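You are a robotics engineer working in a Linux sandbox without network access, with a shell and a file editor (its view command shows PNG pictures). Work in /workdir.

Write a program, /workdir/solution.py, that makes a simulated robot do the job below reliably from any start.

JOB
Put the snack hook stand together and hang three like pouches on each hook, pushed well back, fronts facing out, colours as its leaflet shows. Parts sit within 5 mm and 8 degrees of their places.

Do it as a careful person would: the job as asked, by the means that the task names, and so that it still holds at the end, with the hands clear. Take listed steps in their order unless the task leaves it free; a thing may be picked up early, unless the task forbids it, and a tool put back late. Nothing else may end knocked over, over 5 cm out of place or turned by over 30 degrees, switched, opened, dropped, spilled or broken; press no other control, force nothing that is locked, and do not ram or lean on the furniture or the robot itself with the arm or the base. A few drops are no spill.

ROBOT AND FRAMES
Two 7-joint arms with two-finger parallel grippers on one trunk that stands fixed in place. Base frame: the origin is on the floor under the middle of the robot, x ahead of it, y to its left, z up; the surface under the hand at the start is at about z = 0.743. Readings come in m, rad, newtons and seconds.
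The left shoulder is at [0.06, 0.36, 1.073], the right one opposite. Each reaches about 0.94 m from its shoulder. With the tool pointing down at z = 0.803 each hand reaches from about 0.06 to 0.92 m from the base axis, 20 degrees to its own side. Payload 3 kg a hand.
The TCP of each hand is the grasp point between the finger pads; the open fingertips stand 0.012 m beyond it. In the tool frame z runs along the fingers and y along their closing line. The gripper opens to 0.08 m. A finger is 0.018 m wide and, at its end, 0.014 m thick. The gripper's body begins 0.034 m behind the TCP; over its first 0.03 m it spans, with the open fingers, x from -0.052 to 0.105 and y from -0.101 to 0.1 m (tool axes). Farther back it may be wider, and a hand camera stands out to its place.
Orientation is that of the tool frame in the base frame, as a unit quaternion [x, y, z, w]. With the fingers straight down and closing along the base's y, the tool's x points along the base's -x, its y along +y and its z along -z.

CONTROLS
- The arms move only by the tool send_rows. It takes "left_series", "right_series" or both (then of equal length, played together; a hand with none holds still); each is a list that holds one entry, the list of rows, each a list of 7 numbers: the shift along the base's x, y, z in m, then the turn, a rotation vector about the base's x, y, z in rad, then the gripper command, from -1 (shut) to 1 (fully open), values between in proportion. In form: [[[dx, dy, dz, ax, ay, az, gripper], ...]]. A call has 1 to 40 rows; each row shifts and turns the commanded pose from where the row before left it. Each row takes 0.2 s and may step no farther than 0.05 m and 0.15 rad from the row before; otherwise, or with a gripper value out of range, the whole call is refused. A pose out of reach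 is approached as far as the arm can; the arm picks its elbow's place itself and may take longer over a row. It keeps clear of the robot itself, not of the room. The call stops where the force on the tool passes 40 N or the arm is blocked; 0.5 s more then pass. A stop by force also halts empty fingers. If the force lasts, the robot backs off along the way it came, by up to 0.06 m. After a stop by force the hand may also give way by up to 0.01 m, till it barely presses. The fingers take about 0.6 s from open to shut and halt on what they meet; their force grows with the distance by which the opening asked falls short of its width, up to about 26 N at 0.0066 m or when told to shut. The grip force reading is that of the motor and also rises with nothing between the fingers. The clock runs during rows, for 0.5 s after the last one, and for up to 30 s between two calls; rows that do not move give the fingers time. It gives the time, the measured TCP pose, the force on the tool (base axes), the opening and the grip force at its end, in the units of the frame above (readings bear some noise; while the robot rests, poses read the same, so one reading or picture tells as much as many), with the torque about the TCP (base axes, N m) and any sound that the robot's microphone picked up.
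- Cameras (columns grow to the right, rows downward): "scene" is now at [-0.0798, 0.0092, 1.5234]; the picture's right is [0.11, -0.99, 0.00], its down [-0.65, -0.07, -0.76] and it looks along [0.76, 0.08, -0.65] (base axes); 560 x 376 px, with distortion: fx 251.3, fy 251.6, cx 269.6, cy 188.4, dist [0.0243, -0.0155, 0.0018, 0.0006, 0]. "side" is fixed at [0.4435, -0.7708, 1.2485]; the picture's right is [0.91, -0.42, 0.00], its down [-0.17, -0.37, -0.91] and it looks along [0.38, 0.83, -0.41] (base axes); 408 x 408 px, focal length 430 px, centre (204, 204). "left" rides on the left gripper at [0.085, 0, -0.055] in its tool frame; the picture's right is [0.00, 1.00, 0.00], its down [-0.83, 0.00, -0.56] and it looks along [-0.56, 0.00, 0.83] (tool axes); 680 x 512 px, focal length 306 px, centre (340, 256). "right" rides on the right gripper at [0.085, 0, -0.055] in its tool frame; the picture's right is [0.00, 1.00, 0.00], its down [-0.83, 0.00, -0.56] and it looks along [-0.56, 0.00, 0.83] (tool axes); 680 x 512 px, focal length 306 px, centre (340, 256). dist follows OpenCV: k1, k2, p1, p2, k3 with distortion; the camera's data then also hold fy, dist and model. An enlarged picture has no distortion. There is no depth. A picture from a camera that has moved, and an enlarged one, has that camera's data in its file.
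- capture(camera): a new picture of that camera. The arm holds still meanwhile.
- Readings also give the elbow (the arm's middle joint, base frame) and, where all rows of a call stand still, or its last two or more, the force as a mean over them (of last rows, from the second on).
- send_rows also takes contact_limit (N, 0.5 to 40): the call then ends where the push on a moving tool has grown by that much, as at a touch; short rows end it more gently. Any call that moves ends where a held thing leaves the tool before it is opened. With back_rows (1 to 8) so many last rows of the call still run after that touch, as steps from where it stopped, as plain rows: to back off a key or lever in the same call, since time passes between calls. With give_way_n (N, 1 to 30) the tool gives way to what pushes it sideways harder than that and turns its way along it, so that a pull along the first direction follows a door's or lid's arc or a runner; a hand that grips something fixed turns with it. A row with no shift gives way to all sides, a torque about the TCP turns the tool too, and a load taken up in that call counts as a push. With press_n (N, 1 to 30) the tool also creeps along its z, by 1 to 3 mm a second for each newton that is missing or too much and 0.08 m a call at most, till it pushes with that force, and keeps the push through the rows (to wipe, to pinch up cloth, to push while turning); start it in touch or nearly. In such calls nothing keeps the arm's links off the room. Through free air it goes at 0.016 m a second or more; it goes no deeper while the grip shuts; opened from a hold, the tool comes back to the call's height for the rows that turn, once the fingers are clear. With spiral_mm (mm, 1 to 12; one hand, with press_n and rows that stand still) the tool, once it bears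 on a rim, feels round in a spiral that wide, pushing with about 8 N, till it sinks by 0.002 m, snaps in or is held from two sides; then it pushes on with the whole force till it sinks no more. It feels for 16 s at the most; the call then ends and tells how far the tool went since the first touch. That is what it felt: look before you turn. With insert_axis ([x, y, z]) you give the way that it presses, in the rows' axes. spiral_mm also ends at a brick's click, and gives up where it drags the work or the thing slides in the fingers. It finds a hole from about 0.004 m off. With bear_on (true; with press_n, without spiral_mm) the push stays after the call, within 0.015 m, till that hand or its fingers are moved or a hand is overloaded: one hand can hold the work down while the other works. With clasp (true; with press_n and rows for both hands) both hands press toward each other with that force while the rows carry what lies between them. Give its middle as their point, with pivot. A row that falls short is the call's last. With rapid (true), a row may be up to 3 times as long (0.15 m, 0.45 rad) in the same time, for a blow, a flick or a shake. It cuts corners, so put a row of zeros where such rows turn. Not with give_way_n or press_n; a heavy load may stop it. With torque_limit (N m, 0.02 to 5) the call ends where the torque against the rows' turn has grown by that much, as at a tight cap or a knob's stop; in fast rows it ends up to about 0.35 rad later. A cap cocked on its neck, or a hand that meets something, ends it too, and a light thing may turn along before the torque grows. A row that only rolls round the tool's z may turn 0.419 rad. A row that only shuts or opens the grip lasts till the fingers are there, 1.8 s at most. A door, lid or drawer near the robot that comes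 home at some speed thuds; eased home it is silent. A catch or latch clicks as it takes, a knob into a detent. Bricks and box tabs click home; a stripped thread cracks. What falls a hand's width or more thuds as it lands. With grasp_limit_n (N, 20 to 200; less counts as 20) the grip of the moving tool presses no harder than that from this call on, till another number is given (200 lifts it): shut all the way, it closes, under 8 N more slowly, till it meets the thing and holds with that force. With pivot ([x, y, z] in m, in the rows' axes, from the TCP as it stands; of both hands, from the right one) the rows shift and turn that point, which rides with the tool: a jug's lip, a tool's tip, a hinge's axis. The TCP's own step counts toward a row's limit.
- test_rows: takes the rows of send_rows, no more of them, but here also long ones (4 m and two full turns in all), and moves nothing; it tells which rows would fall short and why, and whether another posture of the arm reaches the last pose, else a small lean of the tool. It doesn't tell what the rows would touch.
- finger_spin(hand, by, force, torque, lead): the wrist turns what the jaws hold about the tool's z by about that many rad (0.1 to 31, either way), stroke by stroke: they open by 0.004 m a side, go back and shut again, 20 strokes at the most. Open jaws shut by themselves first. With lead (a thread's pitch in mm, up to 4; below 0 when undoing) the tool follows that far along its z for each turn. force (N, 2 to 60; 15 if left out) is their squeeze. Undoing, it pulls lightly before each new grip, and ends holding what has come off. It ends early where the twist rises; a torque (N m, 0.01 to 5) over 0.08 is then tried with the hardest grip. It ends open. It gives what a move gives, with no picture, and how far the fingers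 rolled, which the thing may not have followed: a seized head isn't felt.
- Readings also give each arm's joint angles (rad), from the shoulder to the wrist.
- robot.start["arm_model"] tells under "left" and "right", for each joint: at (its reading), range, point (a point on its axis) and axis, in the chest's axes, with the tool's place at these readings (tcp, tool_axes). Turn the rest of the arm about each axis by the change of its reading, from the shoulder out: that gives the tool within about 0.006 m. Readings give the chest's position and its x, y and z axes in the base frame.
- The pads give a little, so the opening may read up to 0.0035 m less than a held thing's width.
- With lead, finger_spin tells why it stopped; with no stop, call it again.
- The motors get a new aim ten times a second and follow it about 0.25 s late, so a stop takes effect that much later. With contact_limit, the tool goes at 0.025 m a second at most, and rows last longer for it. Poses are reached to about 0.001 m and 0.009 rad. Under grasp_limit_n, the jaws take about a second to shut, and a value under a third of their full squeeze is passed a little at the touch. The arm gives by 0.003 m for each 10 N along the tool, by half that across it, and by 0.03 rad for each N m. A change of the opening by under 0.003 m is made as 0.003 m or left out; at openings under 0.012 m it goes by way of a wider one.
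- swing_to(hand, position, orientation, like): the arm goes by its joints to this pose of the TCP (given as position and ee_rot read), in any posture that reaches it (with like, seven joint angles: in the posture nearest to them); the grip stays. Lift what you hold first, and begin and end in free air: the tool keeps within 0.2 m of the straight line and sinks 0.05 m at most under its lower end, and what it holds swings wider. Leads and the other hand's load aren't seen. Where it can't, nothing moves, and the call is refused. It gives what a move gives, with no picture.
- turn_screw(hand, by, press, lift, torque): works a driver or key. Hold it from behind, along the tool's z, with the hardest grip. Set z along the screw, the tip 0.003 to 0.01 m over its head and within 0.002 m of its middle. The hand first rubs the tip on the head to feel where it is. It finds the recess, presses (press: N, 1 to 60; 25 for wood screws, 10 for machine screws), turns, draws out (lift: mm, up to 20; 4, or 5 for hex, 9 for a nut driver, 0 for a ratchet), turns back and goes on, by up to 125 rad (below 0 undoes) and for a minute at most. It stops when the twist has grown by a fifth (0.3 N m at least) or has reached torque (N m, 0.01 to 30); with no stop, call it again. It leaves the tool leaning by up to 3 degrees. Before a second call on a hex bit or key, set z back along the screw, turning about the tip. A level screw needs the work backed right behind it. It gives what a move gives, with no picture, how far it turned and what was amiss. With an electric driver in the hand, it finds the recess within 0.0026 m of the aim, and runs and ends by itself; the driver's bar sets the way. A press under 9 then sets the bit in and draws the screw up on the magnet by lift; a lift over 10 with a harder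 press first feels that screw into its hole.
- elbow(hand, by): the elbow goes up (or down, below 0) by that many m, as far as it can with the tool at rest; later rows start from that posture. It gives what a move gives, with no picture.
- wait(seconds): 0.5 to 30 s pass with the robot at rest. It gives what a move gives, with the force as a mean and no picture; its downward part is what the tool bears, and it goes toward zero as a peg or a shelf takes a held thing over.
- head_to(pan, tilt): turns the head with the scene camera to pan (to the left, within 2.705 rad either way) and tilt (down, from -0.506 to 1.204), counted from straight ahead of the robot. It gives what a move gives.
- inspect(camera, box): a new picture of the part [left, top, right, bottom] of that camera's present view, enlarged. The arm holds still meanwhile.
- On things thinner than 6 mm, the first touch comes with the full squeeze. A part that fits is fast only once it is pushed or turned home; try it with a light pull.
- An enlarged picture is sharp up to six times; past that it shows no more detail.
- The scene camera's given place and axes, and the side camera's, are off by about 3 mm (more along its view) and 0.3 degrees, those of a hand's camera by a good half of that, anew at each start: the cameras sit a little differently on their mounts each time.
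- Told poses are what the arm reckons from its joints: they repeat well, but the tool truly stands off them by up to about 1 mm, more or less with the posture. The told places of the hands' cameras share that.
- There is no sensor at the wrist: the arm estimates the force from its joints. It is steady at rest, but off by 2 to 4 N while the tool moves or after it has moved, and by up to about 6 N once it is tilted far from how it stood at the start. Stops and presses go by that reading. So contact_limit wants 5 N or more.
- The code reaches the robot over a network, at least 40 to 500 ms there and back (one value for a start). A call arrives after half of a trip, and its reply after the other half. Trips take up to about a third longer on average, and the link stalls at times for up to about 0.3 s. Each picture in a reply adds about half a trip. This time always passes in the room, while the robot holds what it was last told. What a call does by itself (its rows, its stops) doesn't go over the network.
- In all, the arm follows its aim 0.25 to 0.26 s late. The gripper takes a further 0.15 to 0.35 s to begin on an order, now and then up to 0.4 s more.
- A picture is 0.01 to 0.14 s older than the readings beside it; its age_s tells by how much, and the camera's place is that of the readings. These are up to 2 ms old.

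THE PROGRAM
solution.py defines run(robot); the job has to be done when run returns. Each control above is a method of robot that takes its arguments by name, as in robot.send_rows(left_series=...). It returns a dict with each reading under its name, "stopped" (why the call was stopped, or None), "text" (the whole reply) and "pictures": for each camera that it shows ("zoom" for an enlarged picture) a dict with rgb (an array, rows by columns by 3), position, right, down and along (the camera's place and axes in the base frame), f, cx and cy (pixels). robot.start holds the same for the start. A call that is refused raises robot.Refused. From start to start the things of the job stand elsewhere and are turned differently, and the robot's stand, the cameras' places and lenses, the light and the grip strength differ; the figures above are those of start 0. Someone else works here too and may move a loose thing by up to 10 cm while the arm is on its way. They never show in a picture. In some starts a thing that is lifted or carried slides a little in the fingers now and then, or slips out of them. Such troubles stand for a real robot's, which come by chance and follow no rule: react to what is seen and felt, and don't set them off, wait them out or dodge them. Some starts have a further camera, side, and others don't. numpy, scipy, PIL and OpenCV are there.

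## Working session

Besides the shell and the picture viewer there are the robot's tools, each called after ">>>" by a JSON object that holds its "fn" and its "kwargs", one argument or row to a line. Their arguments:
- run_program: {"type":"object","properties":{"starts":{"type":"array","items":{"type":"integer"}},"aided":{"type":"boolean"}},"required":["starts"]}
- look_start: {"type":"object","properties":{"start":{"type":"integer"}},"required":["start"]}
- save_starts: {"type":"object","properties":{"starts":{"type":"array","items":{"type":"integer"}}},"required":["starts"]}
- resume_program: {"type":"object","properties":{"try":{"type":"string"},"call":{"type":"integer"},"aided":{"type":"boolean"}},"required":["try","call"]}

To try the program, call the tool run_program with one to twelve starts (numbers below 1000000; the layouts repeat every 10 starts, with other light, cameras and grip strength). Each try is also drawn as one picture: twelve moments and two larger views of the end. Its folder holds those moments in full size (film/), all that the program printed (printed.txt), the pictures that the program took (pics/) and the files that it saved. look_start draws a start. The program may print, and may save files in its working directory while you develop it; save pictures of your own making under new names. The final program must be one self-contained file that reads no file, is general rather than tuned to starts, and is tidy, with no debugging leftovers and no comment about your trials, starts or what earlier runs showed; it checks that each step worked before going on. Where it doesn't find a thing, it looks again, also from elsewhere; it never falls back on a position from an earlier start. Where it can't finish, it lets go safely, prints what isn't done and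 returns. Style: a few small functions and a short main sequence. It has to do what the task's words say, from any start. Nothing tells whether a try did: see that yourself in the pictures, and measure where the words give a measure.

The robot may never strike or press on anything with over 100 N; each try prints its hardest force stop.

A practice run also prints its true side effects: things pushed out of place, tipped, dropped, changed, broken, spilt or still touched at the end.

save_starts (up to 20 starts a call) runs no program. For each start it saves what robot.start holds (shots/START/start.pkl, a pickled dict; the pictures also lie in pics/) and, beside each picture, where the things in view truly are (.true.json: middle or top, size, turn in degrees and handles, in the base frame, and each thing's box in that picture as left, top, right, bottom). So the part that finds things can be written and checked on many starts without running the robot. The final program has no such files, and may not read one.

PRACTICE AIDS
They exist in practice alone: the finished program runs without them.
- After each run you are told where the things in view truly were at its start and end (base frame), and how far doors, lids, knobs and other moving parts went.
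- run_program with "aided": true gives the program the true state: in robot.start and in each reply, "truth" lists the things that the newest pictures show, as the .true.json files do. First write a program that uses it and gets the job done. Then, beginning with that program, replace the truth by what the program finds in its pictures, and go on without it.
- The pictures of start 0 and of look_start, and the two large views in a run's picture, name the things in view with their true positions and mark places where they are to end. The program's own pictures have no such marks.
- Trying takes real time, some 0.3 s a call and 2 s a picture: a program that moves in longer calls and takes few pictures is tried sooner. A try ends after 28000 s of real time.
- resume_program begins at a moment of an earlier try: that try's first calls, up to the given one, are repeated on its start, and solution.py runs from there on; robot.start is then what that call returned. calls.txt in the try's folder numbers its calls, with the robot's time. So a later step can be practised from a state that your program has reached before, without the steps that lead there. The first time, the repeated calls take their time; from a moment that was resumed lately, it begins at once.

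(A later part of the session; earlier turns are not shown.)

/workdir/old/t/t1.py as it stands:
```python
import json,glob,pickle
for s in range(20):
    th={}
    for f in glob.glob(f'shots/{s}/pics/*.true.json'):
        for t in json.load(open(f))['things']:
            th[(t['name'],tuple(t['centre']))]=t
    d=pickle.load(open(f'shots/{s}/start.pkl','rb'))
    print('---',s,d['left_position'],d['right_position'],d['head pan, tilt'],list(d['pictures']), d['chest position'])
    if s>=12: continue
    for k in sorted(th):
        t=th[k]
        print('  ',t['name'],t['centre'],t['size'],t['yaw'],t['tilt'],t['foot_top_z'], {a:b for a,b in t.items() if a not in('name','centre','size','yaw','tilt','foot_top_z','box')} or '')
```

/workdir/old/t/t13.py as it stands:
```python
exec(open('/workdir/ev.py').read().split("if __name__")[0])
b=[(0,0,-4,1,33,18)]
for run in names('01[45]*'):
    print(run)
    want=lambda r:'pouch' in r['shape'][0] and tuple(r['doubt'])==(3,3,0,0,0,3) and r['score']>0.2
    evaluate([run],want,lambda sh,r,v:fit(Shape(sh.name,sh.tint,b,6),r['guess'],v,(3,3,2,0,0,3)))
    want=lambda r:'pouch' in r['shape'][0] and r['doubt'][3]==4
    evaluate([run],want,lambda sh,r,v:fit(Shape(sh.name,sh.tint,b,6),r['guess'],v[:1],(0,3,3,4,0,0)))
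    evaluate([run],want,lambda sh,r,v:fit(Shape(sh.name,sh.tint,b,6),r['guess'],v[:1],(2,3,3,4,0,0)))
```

```bash
cd /workdir && cat src/f_job.py; cat build.py; cat rep.sh rep2.sh ed.py
```

```text
# ---------------------------------------------------------------- the job

BAR_PLACE = at(50, 0, 184)
HOOK_SAG = at(-2, 0, -1, pitch=-5)
POUCH_DEPTHS = (17, 39, 61)
NUDGES = ((0, 0), (0, 0), (1.5, 0), (0, -2), (-1.5, 0), (0, 2))
VIEWPOINTS = ((0, 0), (-60, -120), (40, 100))
TRIES = 4


def hanging(hook, depth):
    """The pose of a pouch that hangs that far out on the hook."""
    return at(*carry(hook.pose, (-depth, 0, -4.6)), yaw_of(hook.pose))


def tip_watch(hook):
    return lookout(carry(hook.pose, (-105, 0, 5)), yaw_of(hook.pose) - 30, 330, 36)


class Job(Bench):
    def __init__(self, robot):
        super().__init__(robot)
        self.colours = None

    def stock(self, shape):
        return [thing for thing in self.things if thing.shape is shape]

    def overlook(self, hand, ahead=0, outward=0):
        self.travel(hand, lookout((770 + ahead, 50 + hand.sign * (280 + outward), self.table), 0, 500, 0))

    def survey(self, height_doubt=0):
        """Finds the base, and with it all that is mounted on it."""
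        for viewpoint in VIEWPOINTS:
            for hand in self.hands:
                self.overlook(hand, *viewpoint)
            views = self.both()
            for guess in search(BASE, views, self.table, (-200, 350), step=12):
                pose = refit(BASE, guess, views, (6, 4, height_doubt, 0, 0, 1))
                for thing in self.things:
                    if thing.mounted:
                        thing.pose = pose @ inv(self.base.pose) @ thing.pose
                self.base.pose = pose
                return
        raise Trouble("the base was not found")

    def get_bearings(self):
        """Calibrates the cameras, finds the base and feels its height."""
        for hand in (self.right, self.left):
            self.overlook(hand)
            hand.calibrate()
        self.survey(8)
        touches = [self.base.pose @ tiptoe(-40, 50, 8, lean) for lean in range(0, 26, 5)]
        touch = max(touches, key=lambda pose: min(hand.slack(pose), 10))
        hand.grip(10)
        self.travel(hand, at(z=25) @ touch)
        if not hand.feel(touch) or abs(spot(hand.pose - touch)[2]) > 6:
            raise Trouble("the base was not felt")
        self.table = spot(hand.pose)[2] - 8 - 12
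        hand.rise(40)
        hand.grip(80)
        self.survey()

    def read_leaflet(self):
        votes = Counter()
        for y in (-150, -350, 50):
            self.travel(self.right, lookout((1000, y, self.table + 90), 0, 480, 20))
            votes += leaflet_votes(self.right.look())
            for colours, count in votes.most_common(1):
                if count >= max(2, 0.7 * sum(votes.values())):
                    self.colours = colours
                    return
        raise Trouble("the leaflet could not be read")

    def find_parts(self, rack, shape=None, slots=()):
        """A thing that stands on the left, and the parts in its slots."""
        for viewpoint in VIEWPOINTS:
            self.overlook(self.left, *viewpoint)
            for pose in search(rack, [self.left.look()], self.table, (0, 750)):
                view = self.left.look(carry(pose, (0, 0, 40)), 110, [Thing(rack, pose)])
                fits = [fit(shape, pose @ slot, [view], (1.5, 2, 0, 0, 0, 1)) for slot in slots]
                if not slots or any(score > shape.proof + 0.1 for _, score in fits):
                    return [Thing(rack, pose), *(Thing(shape, pose @ slot) for slot in slots)]
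        raise Trouble(f"the {rack.name} was not found")

    def find_pouches(self):
        """The carton and its pouches, row by row from the front left."""
        for ahead, aside in VIEWPOINTS:
            self.travel(self.right, lookout((770 + ahead, -260 + aside, self.table + 100), 20, 380, 0))
            views = [self.right.look()]
            pouches = [Thing(shape, pose) for shape in POUCHES.values()
                       for pose in search(shape, views, self.table + 104, (-600, 0), 3)[:3]]
            if len(pouches) == 9:
                carton = Thing(CARTON, level(np.mean([thing.pose for thing in pouches], axis=0)))
                order = carton.pose[:3, :3] @ (6, -1, 0)
                return [carton, Thing(BANNER, carton.pose), *sorted(pouches, key=lambda thing: spot(thing.pose) @ order)]
        raise Trouble("not all pouches were found")

    def take_stock(self):
        self.things = [self.base, *self.find_pouches(), *self.find_parts(BAR),
                       *self.find_parts(HOLDER, UPRIGHT, [at(0, y, 12) for y in (-30, 30)]),
                       *self.find_parts(REST, HOOK, [at(0, y, 27, pitch=-2) for y in (50, 0, -50)])]

    def too_far(self, base):
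        """By how much a base at that pose has to come nearer for the hands to work on it."""
        work = ((self.left, at(50, SOCKETS[0], 8), UPRIGHT), (self.left, BAR_PLACE, BAR),
                (self.left, BAR_PLACE @ at(0, SEATS[2], 8), HOOK), (self.right, at(-32, SEATS[0], 182), POUCHES["red"]))
        return next(way for way in range(0, 600, 5) if all(
            hand.slack(at(-way) @ base @ place @ shape.usual[0].pose) > 10 for hand, place, shape in work))

    def clasp(self, hand, way):
        """The hand's pose against the side of the base that stays free all along that way, if any."""
        for tip, x, skew in product((0, 8, 16), (32, -58), (0, -6, -12, 8)):
            tool = (at(x, 165 * hand.sign, 2, skew * hand.sign, roll=tip * hand.sign)
                    @ hold(-47, 0, 12, spin=90 * hand.sign))
            poses = [at(z=3) @ pose @ tool for pose in way]
            if all(map(hand.reaches, poses)) and self.clear(hand.bodies(poses, 80), 2, self.base):
                return [way[0] @ tool]
        return []

    def slide_base(self):
        """Slides the base nearer and toward the middle between both hands, if there is room for that."""
        base = self.base.pose
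        for most, share in product((200, 60, 30), (1, 0.7, 0.4, 0)):
            aside, turn = share * (80 - spot(base)[1]), -share * yaw_of(base)
            nearer = min(most, self.too_far(at(y=aside) @ base @ at(yaw=turn)) + 10)
            way = [at(-part * nearer, part * aside) @ base @ at(yaw=part * turn) for part in np.linspace(0, 1, 7)]
            tools = [tool for hand in self.hands for tool in self.clasp(hand, way)]
            if len(tools) == 2 and self.clear([Thing(BASE, at(z=7) @ pose) for pose in way[1:]], 6, self.base):
                break
        else:
            return False
        for hand, tool in zip(self.hands, tools):
            self.travel(hand, at(z=60) @ tool)
        refit(BASE, base, self.both(), (2, 2, 0, 0, 0, 1))
        for hand, tool in zip(self.hands, tools):
            hand.feel(tool, 30)
            hand.rise(2)
        self.left.slide_with(self.right, spot(base), spot(way[-1] - base), turn)
        self.survey()
        return True

    def stroke(self):
        """A hand and its pose behind the base's rear edge, or failing that, in front of a socket."""
        base = self.base.pose
        for lean, hand in product(range(-5, 46), self.hands):
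            push = tiptoe(89, 0, 0, lean, spin=180)
            if hand.slack(base @ push) > 5:
                return hand, push, 36 if lean > 0 else 80, True
        hand = self.left if yaw_of(base) < 14 else self.right
        for lean in range(11):
            push = hold(27, 135 * hand.sign, 34, lean=lean, spin=-90)
            if hand.slack(base @ push) > 6:
                return hand, push, 45, False
        raise Trouble("the base is out of reach")

    def rake_base(self):
        """Draws the base a little nearer with one hand."""
        base, (hand, push, length, on_table) = self.base, self.stroke()
        self.travel(hand, at(z=70) @ base.pose @ push, 0)
        base.pose = refit(BASE, base.pose, [hand.look()], (4, 4, 0, 0, 0, 2))
        hand.feel(at(z=2 if on_table else 6) @ base.pose @ push)
        length = min(length, self.too_far(base.pose) + 15)
        turn = (spot(base.pose)[1] - 60) / 10 - yaw_of(base.pose)
        goal = base.pose @ at(-length, yaw=np.clip(turn, -length / 12, length / 12) * on_table)
        hand.move(at(z=1) @ goal @ inv(base.pose) @ hand.pose, 6)
        hand.move(goal @ at(6, 0, 40) @ push, 12)
        hand.rise(50)
        guess = goal @ at(5) if on_table else base.pose @ at(-12, yaw=8 * hand.sign)
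        base.pose = refit(BASE, guess, [hand.look()], (8, 5, 0, 0, 0, 4))

    def draw_base_near(self):
        for moves in range(16):
            if not self.too_far(self.base.pose):
                return self.survey() if moves else None
            if not self.slide_base():
                self.rake_base()
        raise Trouble("the base would not come near")

    def account_for(self, thing, *hints):
        if not thing.sure and not any(hand.load for hand in self.hands):
            self.track_down(thing, hints)

    def seat(self, thing, place, support, gap, focus, radius, doubt):
        """Lowers the held part from that gap into its place on the support."""
        hand, focus = self.left, carry(place, focus)

        def look(guess, doubt):
            views = self.both(focus, radius)
            if not any([register(view, support.shape, support.pose, spot(guess)) for view in views]):
                raise Trouble(f"the {support.shape.name} is not where it was")
            for view in views:
                view.screens.append(support)
            return refit(thing.shape, guess, views, doubt)

        hand.move(at(z=gap) @ place @ hand.grasp, 20)
        for nudge in NUDGES:
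            hand.grasp = inv(look(thing.pose, doubt)) @ hand.pose
            hand.trim(place @ at(*nudge, gap - 5) @ hand.grasp)
            hand.move(place @ at(*nudge, -6) @ hand.grasp, 3, contact_limit=7)
            if spot(thing.pose - place)[2] < 5:
                hand.release(14, 50)
                thing.pose, thing.sure = look(place, (2, 2, 2, 1, 3, 1)), True
                return
            hand.move(at(z=gap) @ place @ hand.grasp, 10)
        raise Trouble(f"the {thing.shape.name} would not go home")

    def mount(self, thing, place, watch, support, gap, *seating):
        def seated():
            middle = at(*thing.shape.pivot)
            return thing.sure and any(near(pose @ middle, place @ middle, 9, 8) for pose in thing.twins())

        self.account_for(thing, place)
        if not seated():
            self.fetch(thing, place @ at(-50, 0, gap), watch)
            self.seat(thing, place, support, gap, *seating)
        if not seated():
            thing.sure = False
            raise Trouble(f"the {thing.shape.name} does not sit right")
        thing.pose, thing.mounted = place, True

    def mount_upright(self, index):
        place = self.base.pose @ at(50, SOCKETS[index], 8)
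        watch = lookout(carry(place, (0, 0, 40)), 55, 420, 16)
        self.mount(self.stock(UPRIGHT)[index], place, watch, self.base, 55, (0, 0, 50), 80, (3, 2, 3, 0.3, 1.5, 0))

    def bring_bar_near(self):
        bar, = self.stock(BAR)
        if bar.sure:
            self.examine(bar)
        self.account_for(bar)
        self.make_ready(bar)

    def mount_bar(self):
        place = self.base.pose @ BAR_PLACE
        watch = lookout(spot(place), 50, 420, 35)
        self.mount(*self.stock(BAR), place, watch,
                   Thing(POSTS, self.base.pose), 36, (0, -40, 30), 150, (2, 3, 3, 1.5, 0, 0.5))

    def mount_hook(self, index):
        (bar,), hook = self.stock(BAR), self.stock(HOOK)[index]
        place = bar.pose @ at(0, SEATS[index], 8)
        watch = lookout(carry(place, (0, 0, 12)), yaw_of(place) + 30, 340, 33)
        self.mount(hook, place, watch, bar, 38, (-30, 0, 25), 75, (1.5, 3, 3, 2, 1, 0))
        hook.pose = place @ HOOK_SAG

    def thread(self, pouch, hook):
        """Brings the held pouch round to the hook's tip and slips its hole over it."""
        hand, base, rod = self.right, self.base.pose, hook.pose

        def onto(*point):
            return at(*carry(rod, point), yaw_of(base)) @ hand.grasp

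        def look():
            return self.both(carry(rod, (-110, -10, 0)), 55, [Thing(pouch.shape, pouch.pose)])

        hand.move(onto(-145, -18, 10), 30)
        try:
            views = look()
            rod = refit(TIP, rod, views, (3, 0, 0, 0, 2, 1.5))
            views[0].screens.pop()
            held = refit(HEADERS[pouch.shape.tint], pouch.pose, views[:1], (0, 7, 7, 8, 0, 0))
            hand.grasp = inv(level(held)) @ hand.pose
            hand.trim(onto(-120, 0, 7.5))
            for point in ((-105, 0, 5.5), (-93, 0, 2.5), (-80, 0, 1.5)):
                if hand.move(onto(*point), 4, contact_limit=8):
                    raise Trouble("the pouch caught on the hook")
            refit(TIP, rod, look(), (2, 0, 0, 0, 1, 1))
        except Trouble:
            hand.move(onto(-145, 0, 6) if hand.load else at(z=30) @ hand.pose, 8)
            raise
        hand.move(onto(-80, 0, -2), 3)
        hand.release(8, 30)

    def push_back(self, pouch, hook, depth):
        """Pushes the pouch along the hook, with a finger on either side of the rod."""
        hand, place = self.left, hanging(hook, depth)

        def along(x, z):
            return at(*carry(hook.pose, (x, 0, z)), yaw_of(place)) @ hold(lean=20)

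        self.travel(self.right, lookout(spot(place), yaw_of(place) + 55, 450, 15))
        hand.grip(24)
        self.travel(hand, along(-135, 12), 0)
        hand.trim(along(-120, 8))
        pouch.sure = False
        hand.move(along(-depth - 13.6, 8), 5, contact_limit=8)
        hand.move(along(-depth - 65, 35), 15)
        self.travel(hand, tip_watch(hook), 0)
        views = self.both(carry(place, pouch.shape.pivot), 85, self.known())
        pouch.pose = refit(pouch.shape, place, views, (2.5, 2, 1.5, 2, 2, 3))
        if not near(pouch.pose, place, 11, 20):
            raise Trouble("the pouch did not slide back")
        pouch.sure = pouch.mounted = True

    def hang_pouch(self, pouch):
        hook = self.stock(HOOK)[self.colours.index(pouch.shape.tint)]
        row = sum(other.mounted for other in self.stock(pouch.shape))
        on_hook = [hanging(hook, depth) for depth in range(POUCH_DEPTHS[row], 105, 12)]
        self.account_for(pouch, *on_hook)
        if not (pouch.sure and any(near(pouch.pose, pose, 12, 45) for pose in on_hook)):
            self.fetch(pouch, self.base.pose @ at(-95, -215, 215), tip_watch(hook))
            self.thread(pouch, hook)
        self.push_back(pouch, hook, POUCH_DEPTHS[row])

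    def last_look(self):
        base = self.base.pose
        self.travel(self.left, lookout(carry(base, (0, 0, 150)), yaw_of(base), 330, 25))
        view = self.left.look(carry(base, (0, 0, 150)), 120)
        for hook, colour in zip(self.stock(HOOK), self.colours):
            refit(POUCHES[colour], hanging(hook, POUCH_DEPTHS[-1]), [view], (3, 2, 2, 2, 2, 3))

    def free_fingers(self):
        """Opens the fingers that have shut on nothing or on the wrong thing, and draws them up."""
        for hand in self.hands:
            if hand.last_grip and not hand.load:
                hand.release(10, 35)

    def regroup(self):
        self.free_fingers()
        if self.things:
            self.survey()

    def let_go(self):
        """Sets what a hand still holds on a free spot."""
        self.free_fingers()
        for hand, attitude in product(self.hands, ANYHOW):
            for place in self.places(hand.load, attitude) if hand.load else ():
                tool = place @ hand.grasp
                if hand.load and tilt_of(tool) > 115 and self.suits(hand, at(z=5) @ tool, hand.last_grip):
                    self.put_down(hand, place)

    def clear_hands(self):
        self.let_go()
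        for hand in self.hands:
            self.stand_aside(hand)

    def building_steps(self):
        yield "finding the base", self.get_bearings
        yield "reading the leaflet", self.read_leaflet
        yield "finding the parts", self.take_stock
        yield "drawing the base within reach", self.draw_base_near
        yield "the right upright", partial(self.mount_upright, 0)
        yield "bringing the cross bar within reach", self.bring_bar_near
        yield "the left upright", partial(self.mount_upright, 1)
        yield "the cross bar", self.mount_bar
        for index, name in ((2, "right"), (1, "middle"), (0, "left")):
            yield f"the {name} hook", partial(self.mount_hook, index)

    def left_over(self):
        return [thing for thing in self.things if isinstance(thing.shape, Part) and not thing.mounted]

    def attempt(self, name, step):
        for self.setbacks in range(TRIES):
            try:
                if self.setbacks:
                    self.regroup()
                step()
                return True
            except (Trouble, self.left.robot.Refused) as trouble:
                print(f"Trouble with {name}: {trouble}")
        return False


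def run(robot):
    job = Job(robot)
    done = all(job.attempt(name, step) for name, step in job.building_steps())
    for _ in range(3 if done else 0):
        for pouch in job.left_over():
            if not job.attempt("a " + pouch.shape.name, partial(job.hang_pouch, pouch)):
                job.attempt("letting go", job.let_go)
    done = done and not job.left_over() and job.attempt("the last look", job.last_look)
    job.attempt("clearing the hands", job.clear_hands)
    missing = ", ".join(thing.shape.name for thing in job.left_over()) or "the stand"
    print("Done." if done else "Not done: " + missing)
# build.py final | dev [drop=pouch:1,hook:.5] [salt=n] [until=name|count] [resume=run:call] [extra=file]
import sys,glob,pickle,base64,ast
src=''.join(open(f).read() for f in sorted(glob.glob('/workdir/src/*.py')))
if sys.argv[1]!='final':
    src+=open('/workdir/dev/hook.py').read(); o=dict(a.split('=') for a in sys.argv[2:])
    if 'drop' in o: src+="CFG['drop'] = %r\n"%{k:float(v) for k,v in (x.split(':') for x in o['drop'].split(','))}
    for k in ('salt','cap','fails'):
        if k in o: src+="CFG[%r] = %s\n"%(k,o[k])
    if 'until' in o: src+="CFG['until'] = %r\n"%(int(o['until']) if o['until'].isdigit() else o['until'])
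    if 'resume' in o:
        run,n=o['resume'].split(':'); f=open(glob.glob(f'/workdir/runs/{run}/states.pkl')[0],'rb')
        while (st:=pickle.load(f))['n']!=int(n): pass
        print('resume',st['step'],st['tag']); src+="CFG['resume'] = pickle.loads(base64.b64decode(%r))\n"%base64.b64encode(pickle.dumps(st))
    if 'extra' in o: src+=open(o['extra']).read()
ast.parse(src); open('/workdir/solution.py','w').write(src); print(src.count('\n'),'lines')
#!/bin/bash
for r in runs/$1; do echo "== $r $(grep -c REACH $r/printed.txt) reach $(grep -c stand_aside $r/printed.txt) aside $(grep -c untwist $r/printed.txt) untwist"; grep -E '!!|^Trouble|^Not|^Done|^Plan|^Failed|^Traceback|Error' $r/printed.txt | grep -vE "REACH|survey base|RANK.* search |register base 0.[012]" | sed -E '/^(FIT|RANK)/s/ at \[[^]]*\]( d \[[^]]*\])?//; s/  */ /g; s/\[ /[/g; s/\(the readings are.*//; s/; the commanded pose.*//; s/ F\[.*INJECTED.*/ INJ/' | grep -v "slipped out" | cut -c1-${2:-150}; done
#!/bin/bash
grep -E '!!|^Trouble|^Not|^Done|^Plan|^Failed|^Traceback|Error|^==|RANK.*examine' runs/$1/printed.txt | grep -vE "REACH|survey base|RANK.* search |^FIT|^RANK.*track_down" | sed -E 's/  */ /g; s/\[ /[/g; s/\(the readings are.*//; s/; the commanded pose.*//; s/ F\[.*INJECTED.*/ INJ/; s/ F\[.*STOP !!stopped in row [0-9]* \([a-z]* hand\)//; s/(examine [a-z ]*) [0-9]*s ([0-9.]*) [-0-9. ]* at/\1 \2/; s/([0-9])\.[0-9]?([] ])/\1\2/g; s/Trouble with [^:]*:/T:/' | grep -v "slipped out" | uniq | cut -c1-${2:-140}
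def sub(f,a,b,n=1):
    import glob
    p=glob.glob('/workdir/src/%s*.py'%f)[0] if len(f)==1 else '/workdir/'+f
    s=open(p).read(); assert s.count(a)>=1 and (n==0 or s.count(a)==n),(f,a[:60],s.count(a)); open(p,'w').write(s.replace(a,b))

def between(f,a,b,new):
    import glob
    p=glob.glob('/workdir/src/%s*.py'%f)[0] if len(f)==1 else '/workdir/'+f
    s=open(p).read(); i=s.index(a); j=s.index(b,i) if b else len(s); open(p,'w').write(s[:i]+new+s[j:])
```

```bash
cd /workdir && cat dev/hook.py; echo ------; cat dev/tools.py; echo -----; for f in t5.py t10.py t11.py t8.py t16.py show.py; do echo "### $f"; cat $f; done; ls runs | tail -30
```

```text
# ================= development wrapper (not part of the final program)
import pickle, traceback, sys, time, base64, zlib
np.set_printoptions(precision=1, suppress=True, linewidth=200)
CFG = dict(drop={}, salt=0, resume=None, until=None, cap=2600)
class _Cap(Exception): pass
_S = dict(n=0, t=0, pic=0, job=None, plan={})
def _six(T): return np.r_[spot(T), Rotation.from_matrix(T[:3, :3]).as_euler('ZYX', degrees=True)]
_ROWS = {'upright': 30, 'bar': 26, 'hook': 24, 'pouch': 30}
class _Robot:
    def __init__(s, r): s.r = r; s.start = r.start; s.Refused = r.Refused
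    def raw(s, name, kw):
        if _S['t'] - _S.setdefault('t0', s.start.get('t', 0)) > CFG['cap']: raise _Cap()
        r = getattr(s.r, name)(**kw); _S['n'] += 1; _S['t'] = r.get('t', _S['t']); return r
    def inject(s, h, kw):
        hand = getattr(_S['job'], h); rows = kw[h + '_series'][0]
        if not hand.load or not np.abs(np.array(rows)[:, :3]).sum(): return
        kind = hand.load.shape.name.split()[-1]; key = id(hand.load), _S.get('step')
        if key not in _S['plan']: _S['plan'][key] = int(_S['rng'].integers(4, _ROWS[kind])) if _S['rng'].random() < CFG['drop'].get(kind, 0) else 10 ** 6
        k = _S['plan'][key]; _S['plan'][key] -= len(rows)
        if k >= len(rows): return
        _S['plan'][key] = 10 ** 6; g = min(hand.last_grip.width + 12, 80) / 40 - 1
        new = rows[:k] + [[*r[:6], g] for r in rows[k:k + 6]]
        s.raw('send_rows', {**kw, h + '_series': [new[:40]]})
        s.raw('send_rows', {h + '_series': [[[0] * 6 + [g]] * 4]})
        r = s.raw('wait', dict(seconds=0.5)); r['stopped'] = 'INJECTED: the held thing left the tool'; return r
    def __getattr__(s, name):
        def call(**kw):
            h = 'left' if 'left_series' in kw else 'right'
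            r = (name == 'send_rows' and s.inject(h, kw)) or s.raw(name, kw)
            for p in (r.get('pictures') or {}).values():
                p['truth'] = r.get('truth') or []; p['n'] = _S['n']
            if name == 'test_rows' and 'short' in r['text']: print('  #%d test %s' % (_S['n'], r['text'][:260]))
            if name == 'send_rows':
                rows = kw[h + '_series'][0]
                who = [f.name for f in traceback.extract_stack()[:-2] if f.name not in ('main', 'run', '<module>', '_run', 'move', 'follow')][-3:]
                print('  #%d %.0fs %s %s n%d p%s F%s w%.1f J%s' % (_S['n'], _S['t'], h[0].upper(), '/'.join(who), len(rows), 1000 * np.array(r[h + '_position']), np.array(r[h + '_force']), 1000 * r[h + '_grip_width'], np.array(r[h + '_joint angles'])),
                      ('STOP ' + ('touch' if 'changed by as much' in r['stopped'] else '!!' + r['stopped'])) if r['stopped'] else '', '!!REACH ' + r['text'].split('as far as the arm can:')[1].split('\n')[0][:150] if 'out of reach' in r['text'] else '')
            if name == 'swing_to': print('  #%d untwist' % _S['n'], kw['hand'])
            return r
        return call
_vi = View.__init__
def _vinit(self, picture, shift=0.0, white=1.0, screens=()):
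    _vi(self, picture, shift, white, screens)
    self.truth, self.n, self.white = picture.get('truth', []), picture.get('n', 0), white
    self.meta = {k: v for k, v in picture.items() if k not in ('rgb', 'truth')}; self.shift = shift
View.__init__ = _vinit
_NAMES = {'base': 'base', 'upright': 'upright', 'cross': 'cross', 'hook': 'display', 'green': 'pea snack', 'red': 'haw', 'yellow': 'peanut', "hook's": 'display'}
_MID = {'base': (0, 0, 19), 'upright': (0, 0, 100), 'cross': (0, 0, 16), 'display': (-50, 0, 8)}
def _key(shape): return _NAMES.get(shape.name.split()[0]) if shape.name != 'hook rest' else None
def _truths(shape, views):
    out = {}; key = _key(shape)
    for v in views:
        for t in v.truth:
            if key and key in t['name']:
                c = 1000 * np.array(t['centre']); y = t['yaw'] + 90
                if key == 'upright': y = (y + 45) % 90 - 45
                if key == 'cross': y = (y + 90) % 180 - 90
                T = at(*c, y, pitch=-t['tilt'] * (key == 'display' and t['tilt'] < 15)) @ at(*-np.array(_MID.get(key, (0, 0, -43))))
                out[tuple(np.round(c / 8))] = (T, t['tilt'], c)
    return list(out.values())
def _err(shape, pose, views):
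    T = _truths(shape, views)
    if not T: return ''
    m = carry(pose, _MID.get(_key(shape), (0, 0, -43))); t, tilt, c = min(T, key=lambda t: norm(t[2] - m))
    if tilt > 15 or tilt_of(pose) > 15: return 'errc%s tilt %d/%d yaw %d/%d' % (m - c, tilt_of(pose), tilt, yaw_of(pose), yaw_of(t)) + ' !!OFF' * bool(norm(m - c) > 5 or (abs(tilt - tilt_of(pose)) > 10 and shape is not UPRIGHT))
    mid = at(z=100) if shape.name == 'upright' else at(-100) if 'tip' in shape.name else np.eye(4)
    e = _six(inv(t @ mid) @ pose @ mid)
    if shape.name in ('upright', 'cross bar'): e[3] = (e[3] + 45) % 90 - 45
    return 'err%s tilt %d' % (e, tilt) + ' !!OFF' * bool(norm(e[:3]) > 4.5 or abs(e[3:]).max() > 5)
def _dump(kind, shape, views, **kw):
    _S['pic'] += 1
    pk = lambda s: (s.name, s.tint, s.boxes, s.hole)
    pickle.dump(dict(kind=kind, shape=pk(shape), who=[f.name for f in traceback.extract_stack()[:-2] if f.name != 'refit'][-3:], truths=_truths(shape, views), table=_S['job'].table,
                     views=[dict(meta=v.meta, shift=v.eye - 1000 * np.array(v.meta['position']), white=v.white, n=v.n, truth=v.truth, screens=[(pk(s.shape), s.pose) for s in v.screens]) for v in views], **kw), _S['log'])
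    _S['log'].flush()
_fit, _ranked = fit, ranked
def fit(shape, guess, views, doubt, wary=False):
    pose, score = _fit(shape, guess, views, doubt, wary)
    if _S.get('in'): return pose, score
    _dump('fit', shape, views, guess=guess, doubt=doubt, pose=pose, score=score)
    print('FIT %d %s %s %.2f' % (_S['pic'], [f.name for f in traceback.extract_stack()[:-1] if f.name not in ('refit', 'look')][-1], shape.name, score), 'at', _six(pose), 'd', _six(inv(guess) @ pose), _err(shape, pose, views))
    return pose, score
def ranked(shape, guesses, views, doubt):
    _S['in'] = 1; t0 = time.time(); guesses = list(guesses)
    try: found = _ranked(shape, guesses, views, doubt)
    finally: _S['in'] = 0
    _dump('ranked', shape, views, guesses=guesses, doubt=doubt, found=found)
    print('RANK %d' % _S['pic'], traceback.extract_stack()[-2].name, shape.name, '%.0fs' % (time.time() - t0), ' '.join('%.2f' % s for _, s in found[:5]), *(('at', _six(found[0][0]), _err(shape, found[0][0], views)) if found else ()))
    return found
_plan = Bench.plan_shift
def _plan_shift(self, thing):
    t0 = time.time(); _save('plan', thing); hand, pose, grip, place = r = _plan(self, thing)
    print('Plan #%d %.0fs %s %s w%.0f from %s tilt %d tool %d -> %s yaw %d tilt %d tool %d' % (_S['n'], time.time() - t0, thing.shape.name, hand.side, grip.width, thing.middle().round() - (0, 0, round(self.table)), tilt_of(pose), 180 - tilt_of(pose @ grip.pose), carry(place, thing.shape.pivot)[:2].round(), yaw_of(place), tilt_of(place), 180 - tilt_of(place @ grip.pose)))
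    return r
Bench.plan_shift = _plan_shift
_SHAPES = [BASE, CARTON, HOLDER, REST, BAR, UPRIGHT, HOOK, *POUCHES.values(), BANNER]
def _save(tag, thing=None):
    j = _S['job']; ix = lambda t: j.things.index(t) if t else None
    st = dict(n=_S['n'], tag=tag, thing=ix(thing), step=_S.get('step'), table=j.table, colours=j.colours, base=j.base.pose,
              things=[(_SHAPES.index(t.shape), {k: v for k, v in vars(t).items() if k != 'shape'}) for t in j.things],
              hands=[dict(opening=h.opening, offset=h.offset, white=h.white, grasp=h.grasp, last_grip=h.last_grip and tuple(h.last_grip), lens_pose=h.lens_pose, lens=h.lens and h.lens.meta, load=ix(h.load), pose=h.pose, width=h.width) for h in j.hands])
    pickle.dump(st, _S['states']); _S['states'].flush()
def _load(j, st):
    j.table, j.colours, j.base.pose = st['table'], st['colours'], st['base']
    for i, d in st['things']:
        t = j.base if i == 0 else Thing(_SHAPES[i], at()); vars(t).update(d); j.things.append(t)
    for h, d in zip(j.hands, st['hands']):
        vars(h).update(d); h.load = None if d['load'] is None else j.things[d['load']]
        h.last_grip = d['last_grip'] and Grip(*d['last_grip'])
        h.lens = d['lens'] and View({**d['lens'], 'rgb': np.zeros((512, 680, 3))})
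    _S['n'] = st['n']
_regroup = Job.regroup
def _rg(self): _save('regroup'); print('Regroup #%d' % _S['n']); _regroup(self)
Job.regroup = _rg
def _step(job, name, step):
    st = CFG['resume']
    if st:
        if st['step'] != name: return True
        CFG['resume'] = None
        if st['tag'] == 'regroup': job.regroup()
    _S['step'] = name; _save('step'); print('== %s #%d %.0fs' % (name, _S['n'], _S['t']))
    if job.attempt(name, step): return True
    print('Failed', name); _S['fails'] = _S.get('fails', 0) + 1
    if _S['fails'] >= CFG.get('fails', 1): raise _Cap()
    job.attempt('let go', job.let_go)
def _run(robot, job):
    done = True
    for name, step in job.building_steps():
        if not done and not ('hook' in name and job.stock(BAR)[0].mounted): break
        done = _step(job, name, step) and done
        if CFG['until'] == name: done = False; break
    for k in range(2 if done else 0):
        for p in job.left_over():
            _step(job, 'pouch %d %s %d' % (job.things.index(p) - 2, p.shape.tint, k), partial(job.hang_pouch, p))
            if CFG['until'] == job.things.index(p) - 2: return
    done = done and not job.left_over() and _step(job, 'last look', job.last_look)
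    job.attempt('clear', job.clear_hands)
    print('Done.' if done else 'Not done:', len(job.left_over()))
def run(robot):
    _S['log'] = open('fits.pkl', 'wb'); _S['states'] = open('states.pkl', 'wb')
    _S['rng'] = np.random.default_rng([CFG['salt'], zlib.crc32(robot.start['pictures']['scene']['rgb'].tobytes()) if 'scene' in (robot.start.get('pictures') or {}) else 0])
    if 'mix' in CFG['drop']: CFG['drop'] = [dict(pouch=.7), dict(hook=1, pouch=.5), dict(upright=1, bar=1, hook=1, pouch=.3)][int(_S['rng'].integers(3))]; print(CFG['drop'])
    robot = _Robot(robot); job = _S['job'] = Job(robot)
    if CFG['resume']: _load(job, CFG['resume'])
    try: _run(robot, job)
    except _Cap: print('Not done: time cap')
    except Exception: print('!!CRASH', traceback.format_exc())
    for i in range(42): print(' ' * 80)
------
import os; os.environ["OMP_NUM_THREADS"]=os.environ["OPENBLAS_NUM_THREADS"]="1"
import sys,json,pickle,glob,time,cv2; cv2.setNumThreads(1)
exec(''.join(open(f).read() for f in sorted(glob.glob('/workdir/src/*.py'))))
np.set_printoptions(precision=2,suppress=True,linewidth=170)
def loadpic(f):
    p=json.load(open(f+'.json')); p['rgb']=cv2.imread(f+'.png')[:,:,::-1].copy(); return p
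def toolpose(d,h):
    T=np.eye(4); T[:3,:3]=Rotation.from_quat(d[h+'_ee_rot']).as_matrix(); T[:3,3]=1000*np.array(d[h+'_position']); return T
def six(T): return np.r_[spot(T),Rotation.from_matrix(T[:3,:3]).as_euler('ZYX',degrees=True)]
def draw(view,items,scale=1,crop=None):
    im=np.clip(view.rgb*160,0,255).astype(np.uint8)[:,:,::-1].copy()
    im=cv2.resize(im,None,fx=scale,fy=scale,interpolation=cv2.INTER_CUBIC); U=[]
    for shape,pose,col in items:
        p=shape.outline(0.01,1500,carry(inv(pose),view.eye))[0]; P=carry(pose,p); P=P[view.shows(P)]
        u=view.pixels(P)*scale; U.append(u)
        for x,y in u.astype(int): im[y,x]=col
    if crop:
        U=np.vstack(U)
        if len(U):
            c=(U.min(0)+U.max(0))/2; r=max((U.max(0)-U.min(0))/crop)*1.15/2*np.array(crop)
            a=np.maximum(c-r,0).astype(int); b=(c+r).astype(int); im=im[a[1]:b[1]+1,a[0]:b[0]+1]
        k=min(crop[0]/im.shape[1],crop[1]/im.shape[0]); im=cv2.resize(im,None,fx=k,fy=k,interpolation=cv2.INTER_AREA)
        o=np.zeros((crop[1],crop[0],3),np.uint8); o[:im.shape[0],:im.shape[1]]=im[:crop[1],:crop[0]]; im=o
    return im
def sheet(ims,cols,out='/workdir/v/a.png'):
    ims=list(ims); ims+=[ims[0]*0]*(-len(ims)%cols)
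    cv2.imwrite(out,np.vstack([np.hstack(ims[i:i+cols]) for i in range(0,len(ims),cols)]))
def records(run):
    run=glob.glob(f'/workdir/runs/{run}')[0]; f=open(glob.glob(run+'/**/fits.pkl',recursive=True)[0],'rb'); out=[]
    while True:
        try: r=pickle.load(f); r['run']=run; r['id']=len(out)+1; out.append(r)
        except EOFError: return out
_IDX={};_NS={}
_key=lambda m:(*np.round(m['position'],4),round(m['f'],1),round(m['cx'],1),m.get('age_s'))
def mkview(run,v):
    if run not in _IDX:
        _IDX[run]={}; _NS[run]={}
        for g in sorted(glob.glob(run+'/pics/*.json'),key=lambda g:int(g.split('/')[-1].split('_')[0])):
            if 'true' not in g: _IDX[run].setdefault(_key(json.load(open(g))),[]).append(g[:-5]+'.png')
        for r in records(run.split('/')[-1]):
            for w in r['views']: _NS[run].setdefault(_key(w['meta']),set()).add(w['n'])
    k=_key(v['meta']); f=_IDX[run][k][sorted(_NS[run][k]).index(v['n'])]
    p=dict(v['meta']); p['rgb']=cv2.imread(f)[:,:,::-1].copy()
    w=View(p,v['shift'],v['white'],[Thing(Shape(*s),q) for s,q in v['screens']]); w.truth=v['truth']; return w
def views_of(r): return [mkview(r['run'],v) for v in r['views']]
def shape_of(r):
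    n=r['shape'][0]
    for s in [x for x in globals().values() if isinstance(x,Shape)]+list((POUCHES if r['shape'][2][0][5]>30 else HEADERS).values()):
        if s.name==n: return s
    return Shape(*r['shape'])

def states(run):
    f=open(glob.glob(f'/workdir/runs/{run}/states.pkl')[0],'rb'); out=[]
    while True:
        try: out.append(pickle.load(f))
        except EOFError: return out
class FakeRobot:
    start={s+k:v for s in('left','right') for k,v in(('_position',[.52,.5 if s=='left' else -.5,1.1]),('_ee_rot',[0,1,0,0]),('_grip_width',.08),('_joint angles',[0]*7))}
    Refused=KeyError
    def test_rows(s,**k): return {'text':''}
SHAPES=[BASE, CARTON, HOLDER, REST, BAR, UPRIGHT, HOOK, *POUCHES.values(), BANNER]
def job_of(st):
    j=Job(FakeRobot()); j.table,j.colours,j.base.pose=st['table'],st['colours'],st['base']
    for i,d in st['things']:
        t=j.base if i==0 else Thing(SHAPES[i],at()); vars(t).update(d); j.things.append(t)
    for h,d in zip(j.hands,st['hands']): vars(h).update(d); h.load=None if d['load'] is None else j.things[d['load']]
    return j
def names(pat): return sorted(p.split('/')[-1] for p in glob.glob('/workdir/runs/'+pat))
-----
### t5.py
exec(open('/workdir/dev/tools.py').read())
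MID={'upright':(0,0,100),'cross bar':(0,0,16),'hook':(-50,0,8)}
SETS=dict(track='34:69 43:64 50:58 50:73 50:78 55:50 57:58 57:67 59:60 54:61 59:72 41:112 50:98 50:127 50:276 50:295 50:305 54:97 54:105 54:119 54:160 54:179 54:226 54:258 58:121 58:149 58:161 58:167 58:200 51:32 53:38 52:58 34:38',
 exam='43:65 50:74 50:79 50:80 55:51 55:52 57:59 57:68 59:61 41:113 50:99 50:128 50:290 50:296 50:307 54:106 54:120 54:161 54:180 54:227 58:122 58:150 58:168 58:201 51:33 52:59')
if sys.argv[0]=='t5.py':
  for k,L in SETS.items():
    out=[]
    for a in L.split():
        s,i=a.split(':'); run=('029' if int(s)<50 else '030')+'_start'+s; r=records(run)[int(i)-1]; V=views_of(r)
        for v,w in zip(r['views'],V): v['meta']=dict(v['meta'],rgb=np.round(w.rgb*v['white']).astype(np.uint8))
        r['tag']=a; out.append(r)
    pickle.dump(out,open(k+'.pkl','wb'))
  print([t for t in r['views'][0]['truth'] if 'cross' in t['name']])
def load(k,kind=''):
    for r in pickle.load(open('/workdir/'+k+'.pkl','rb')):
        if kind not in r['shape'][0] and r['tag'] not in kind: continue
        sh=shape_of(r); mid=MID.get(sh.name,(0,0,-43)); byname={s.name:s for s in SHAPES}
        V=[View(v['meta'],v['shift'],v['white'],[Thing(byname.get(s[0]) or Shape(*s),q) for s,q in v['screens']]) for v in r['views']]
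        known=[carry(q,mid) for s,q in r['views'][0]['screens'] if s[0]==sh.name]
        T=[t for t in r['truths'] if all(norm(t[2]-k)>12 for k in known) and r['table']-5<t[2][2]<r['table']+220]
        yield r,sh,V,T,mid
### t10.py
exec(open('t8.py').read())
def busy(pose,V):
    patch=np.array(list(product([0],[*range(-24,-9),*range(10,25)],range(-14,8))),float); o=[]
    for v in V:
        c=read(v.shade,v.project([pose],patch))[0]; s=v.shows(carry(pose,patch)); c=c/c.sum(1,keepdims=True)
        o.append(100*c[s].std(0).sum() if s.mean()>.5 else np.nan)
    return np.round(o,1)
for r,sh,V,T,mid in load('exam',''):
    F=ranked(sh,r['guesses'],V,loose(sh,4)); F=ranked(sh,flips(sh,F[0][0]),V,loose(sh,3))
    p=F[0][0]
    print(r['tag'],sh.name[:3],*['%.2f:%s'%(s,err(p,T,mid)) for p,s in F[:4]],*((busy(p,V),busy(p@at(z=-86,roll=180),V)) if sh.hole else ()))
### t11.py
exec(open('t8.py').read())
ims=[]
for r,sh,V,T,mid in load(sys.argv[1],sys.argv[2]):
    for v in (V+V)[:3]:
        v.screens=[]; ims.append(cv2.resize(draw(v,[(sh,r['found'][0][0],(0,255,0))]),(476,358),interpolation=cv2.INTER_AREA))
sheet(ims,3)
### t8.py
exec(open('t5.py').read())
def err(p,T,mid):
    if not T: return '--'
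    t=min(T,key=lambda t:norm(t[2]-carry(p,mid))); return '%d/%d'%(norm(t[2]-carry(p,mid)),abs(tilt_of(p)-t[1]))
if sys.argv[0]=='t8.py':
 for k in sys.argv[1:]:
  for r,sh,V,T,mid in load('track',k):
    t0=time.time(); G=fallen_poses(sh,V,r['table']); t1=time.time(); F=ranked(sh,G,V,loose(sh,4))
    print(r['tag'],sh.name[:3],'%d+%ds'%(t1-t0,time.time()-t1),'rank',next((i for i,g in enumerate(G) if int(err(g,T,mid).split('/')[0].replace('--','999'))<25),'X'),*['%.2f:%s'%(s,err(p,T,mid)) for p,s in F[:4]],flush=True)
### t16.py
exec(open('t5.py').read())
def add(k,run,ids):
    out=pickle.load(open(k+'.pkl','rb')); R=records(run)
    for i in ids:
        r=R[i-1]; V=views_of(r)
        for v,w in zip(r['views'],V): v['meta']=dict(v['meta'],rgb=np.round(w.rgb*v['white']).astype(np.uint8))
        r['tag']='%s:%d'%(run.split('start')[1],i); out=[o for o in out if o['tag']!=r['tag']]+[r]; print(r['tag'],end=' ')
    pickle.dump(out,open(k+'.pkl','wb'))
for run in names(sys.argv[1]):
    R=records(run); seen=set(); ids=dict(track=[],exam=[])
    for r in R:
        if r['kind']=='ranked' and r['who'][-1]=='sightings' and sys.argv[2] in r['shape'][0] and r['views'][0]['n'] not in seen:
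            seen.add(r['views'][0]['n']); ids['track' if r['who'][-2]=='track_down' else 'exam'].append(r['id'])
    for k in ids: print(k,end=' '); add(k,run,ids[k])
    print()
### show.py
exec(open('/workdir/dev/tools.py').read())
# show.py cols run:id,id run:id ...
ims=[]
for a in sys.argv[2:]:
    run,ids=a.split(':'); R=records(run)
    for i in ids.split(','):
        full=i.endswith('f'); r=R[int(i.rstrip('f'))-1]; sh=Shape(*r['shape'])
        items=[(sh,r['pose'],(0,255,0))] if r['kind']=='fit' else [(sh,p,(0,255,0) if s>0.3 else (255,0,255)) for p,s in r['found']]
        for v in views_of(r): ims.append(cv2.resize(draw(v,items,1),(480,360),interpolation=cv2.INTER_AREA) if full else draw(v,items,1,(480,360)))
sheet(ims,int(sys.argv[1]))
021_start49
022_start41
023_start47
024_start29
025_start47
026_start41
026_start43
027_start43
028_start44
029_start34
029_start41
029_start43
029_start48
030_start50
030_start51
030_start52
030_start53
030_start54
030_start55
030_start56
030_start57
030_start58
030_start59
031_start51
031_start56
031_start58
032_start60
032_start62
032_start65
032_start67
```

```bash
cd /workdir && cp -r src old/src_032 && cat t13.py && sed -i 's/\^FIT|\^RANK.\*track_down/^FIT|^RANK.*track_down|^RANK.*sightings/' rep2.sh && nproc && free -g | head -2
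```

```text
# Monte Carlo of the shift planner
exec(open('t1.py').read())
def world(s,kind,rng):
    j=layout(s); b=j.base.pose; U,H=j.stock(UPRIGHT),j.stock(HOOK); bar,=j.stock(BAR); j.colours=('red','green','yellow')
    C=j.stock(CARTON)[0]; P=sorted([t for t in j.things if t.shape.hole],key=lambda t:spot(t.pose)@C.pose[:3,:3]@(6,-1,0))
    seq=[(U[0],b@at(50,-135,8)),(U[1],b@at(50,135,8)),(bar,b@BAR_PLACE)]+[(H[i],b@BAR_PLACE@at(0,SEATS[i],8)@HOOK_SAG) for i in(2,1,0)]
    n=Counter()
    for p in P: i=j.colours.index(p.shape.tint); seq.append((p,hanging(Thing(HOOK,seq[5-i][1]),POUCH_DEPTHS[n[i]]))); n[i]+=1
    k=rng.choice([i for i,(t,_) in enumerate(seq) if kind in t.shape.name])
    for t,p in seq[:k]: t.pose=p; t.mounted=True
    t,goal=seq[k]; way=[spot(t.pose),spot(goal)]
    if t.shape.hole: y=(inv(b)@goal)[1,3]; way=[way[0],*carry(b,[(-95,-215,0),(-95,y,0),(-30,y,0)])]
    if t.shape is HOOK: way=[way[0],carry(goal,(-110,0,0))]
    lean=rng.random()<.3; sh=t.shape
    for _ in range(100000):
        i=rng.integers(len(way)-1); c=way[i]+rng.random()*(way[i+1]-way[i]); c=c[:2]+rng.normal(0,45,2)
        if not 530<c[0]<900: continue
        R=at(yaw=rng.uniform(0,360) if sh is not BAR else rng.normal(0,30))@(at(0,0,0,0,*rng.normal(0,30,2)) if lean else at())@sh.attitudes[rng.choice(ANYHOW[2:]+READY*(sh in(BAR,HOOK)))]
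        m,h=sh.bounds(R)
        for z in (0,8,28):
            p=at(*c-m[0,:2],j.table+z+(h-m)[:,2].max()+.3)@R
            if j.clear([Thing(sh,p)],0,t): break
        else: continue
        if z==28 and abs(carry(inv(C.pose),np.r_[c,0])[:2]/(70,114)).max()>1: continue
        if lean and j.clear([Thing(sh,at(z=4.5)@p)],4,t): continue
        t.pose=p; return j,t,lean
if sys.argv[0]=='t13.py':
 for kind in sys.argv[2:]:
  res=Counter(); T=[]
  for n in range(int(sys.argv[1])):
    j,t,lean=world(n%10,kind,np.random.default_rng(n)); p0=t.pose; log=[]; t0=time.time()
    def shift(thing):
        h,p,g,pl=j.plan_shift(thing); log.append('%s%d'%(h.side[0],g.width)); thing.pose=pl
    j.shift=shift
    try: j.make_ready(t); res[' '.join(l[1:] for l in log)]+=1
    except Trouble as e: res['FAIL']+=1; q=inv(j.base.pose)@p0; print(' fail',n,'lean'*lean,log,carry(q,t.shape.pivot).round(),six(q)[3:].round(),flush=True)
    T.append(time.time()-t0)
  print(kind,dict(res),'time',np.percentile(T,[50,90,100]).round(),flush=True)
2
               total        used        free      shared  buff/cache   available
Mem:               3           0           3           0           0           3
```

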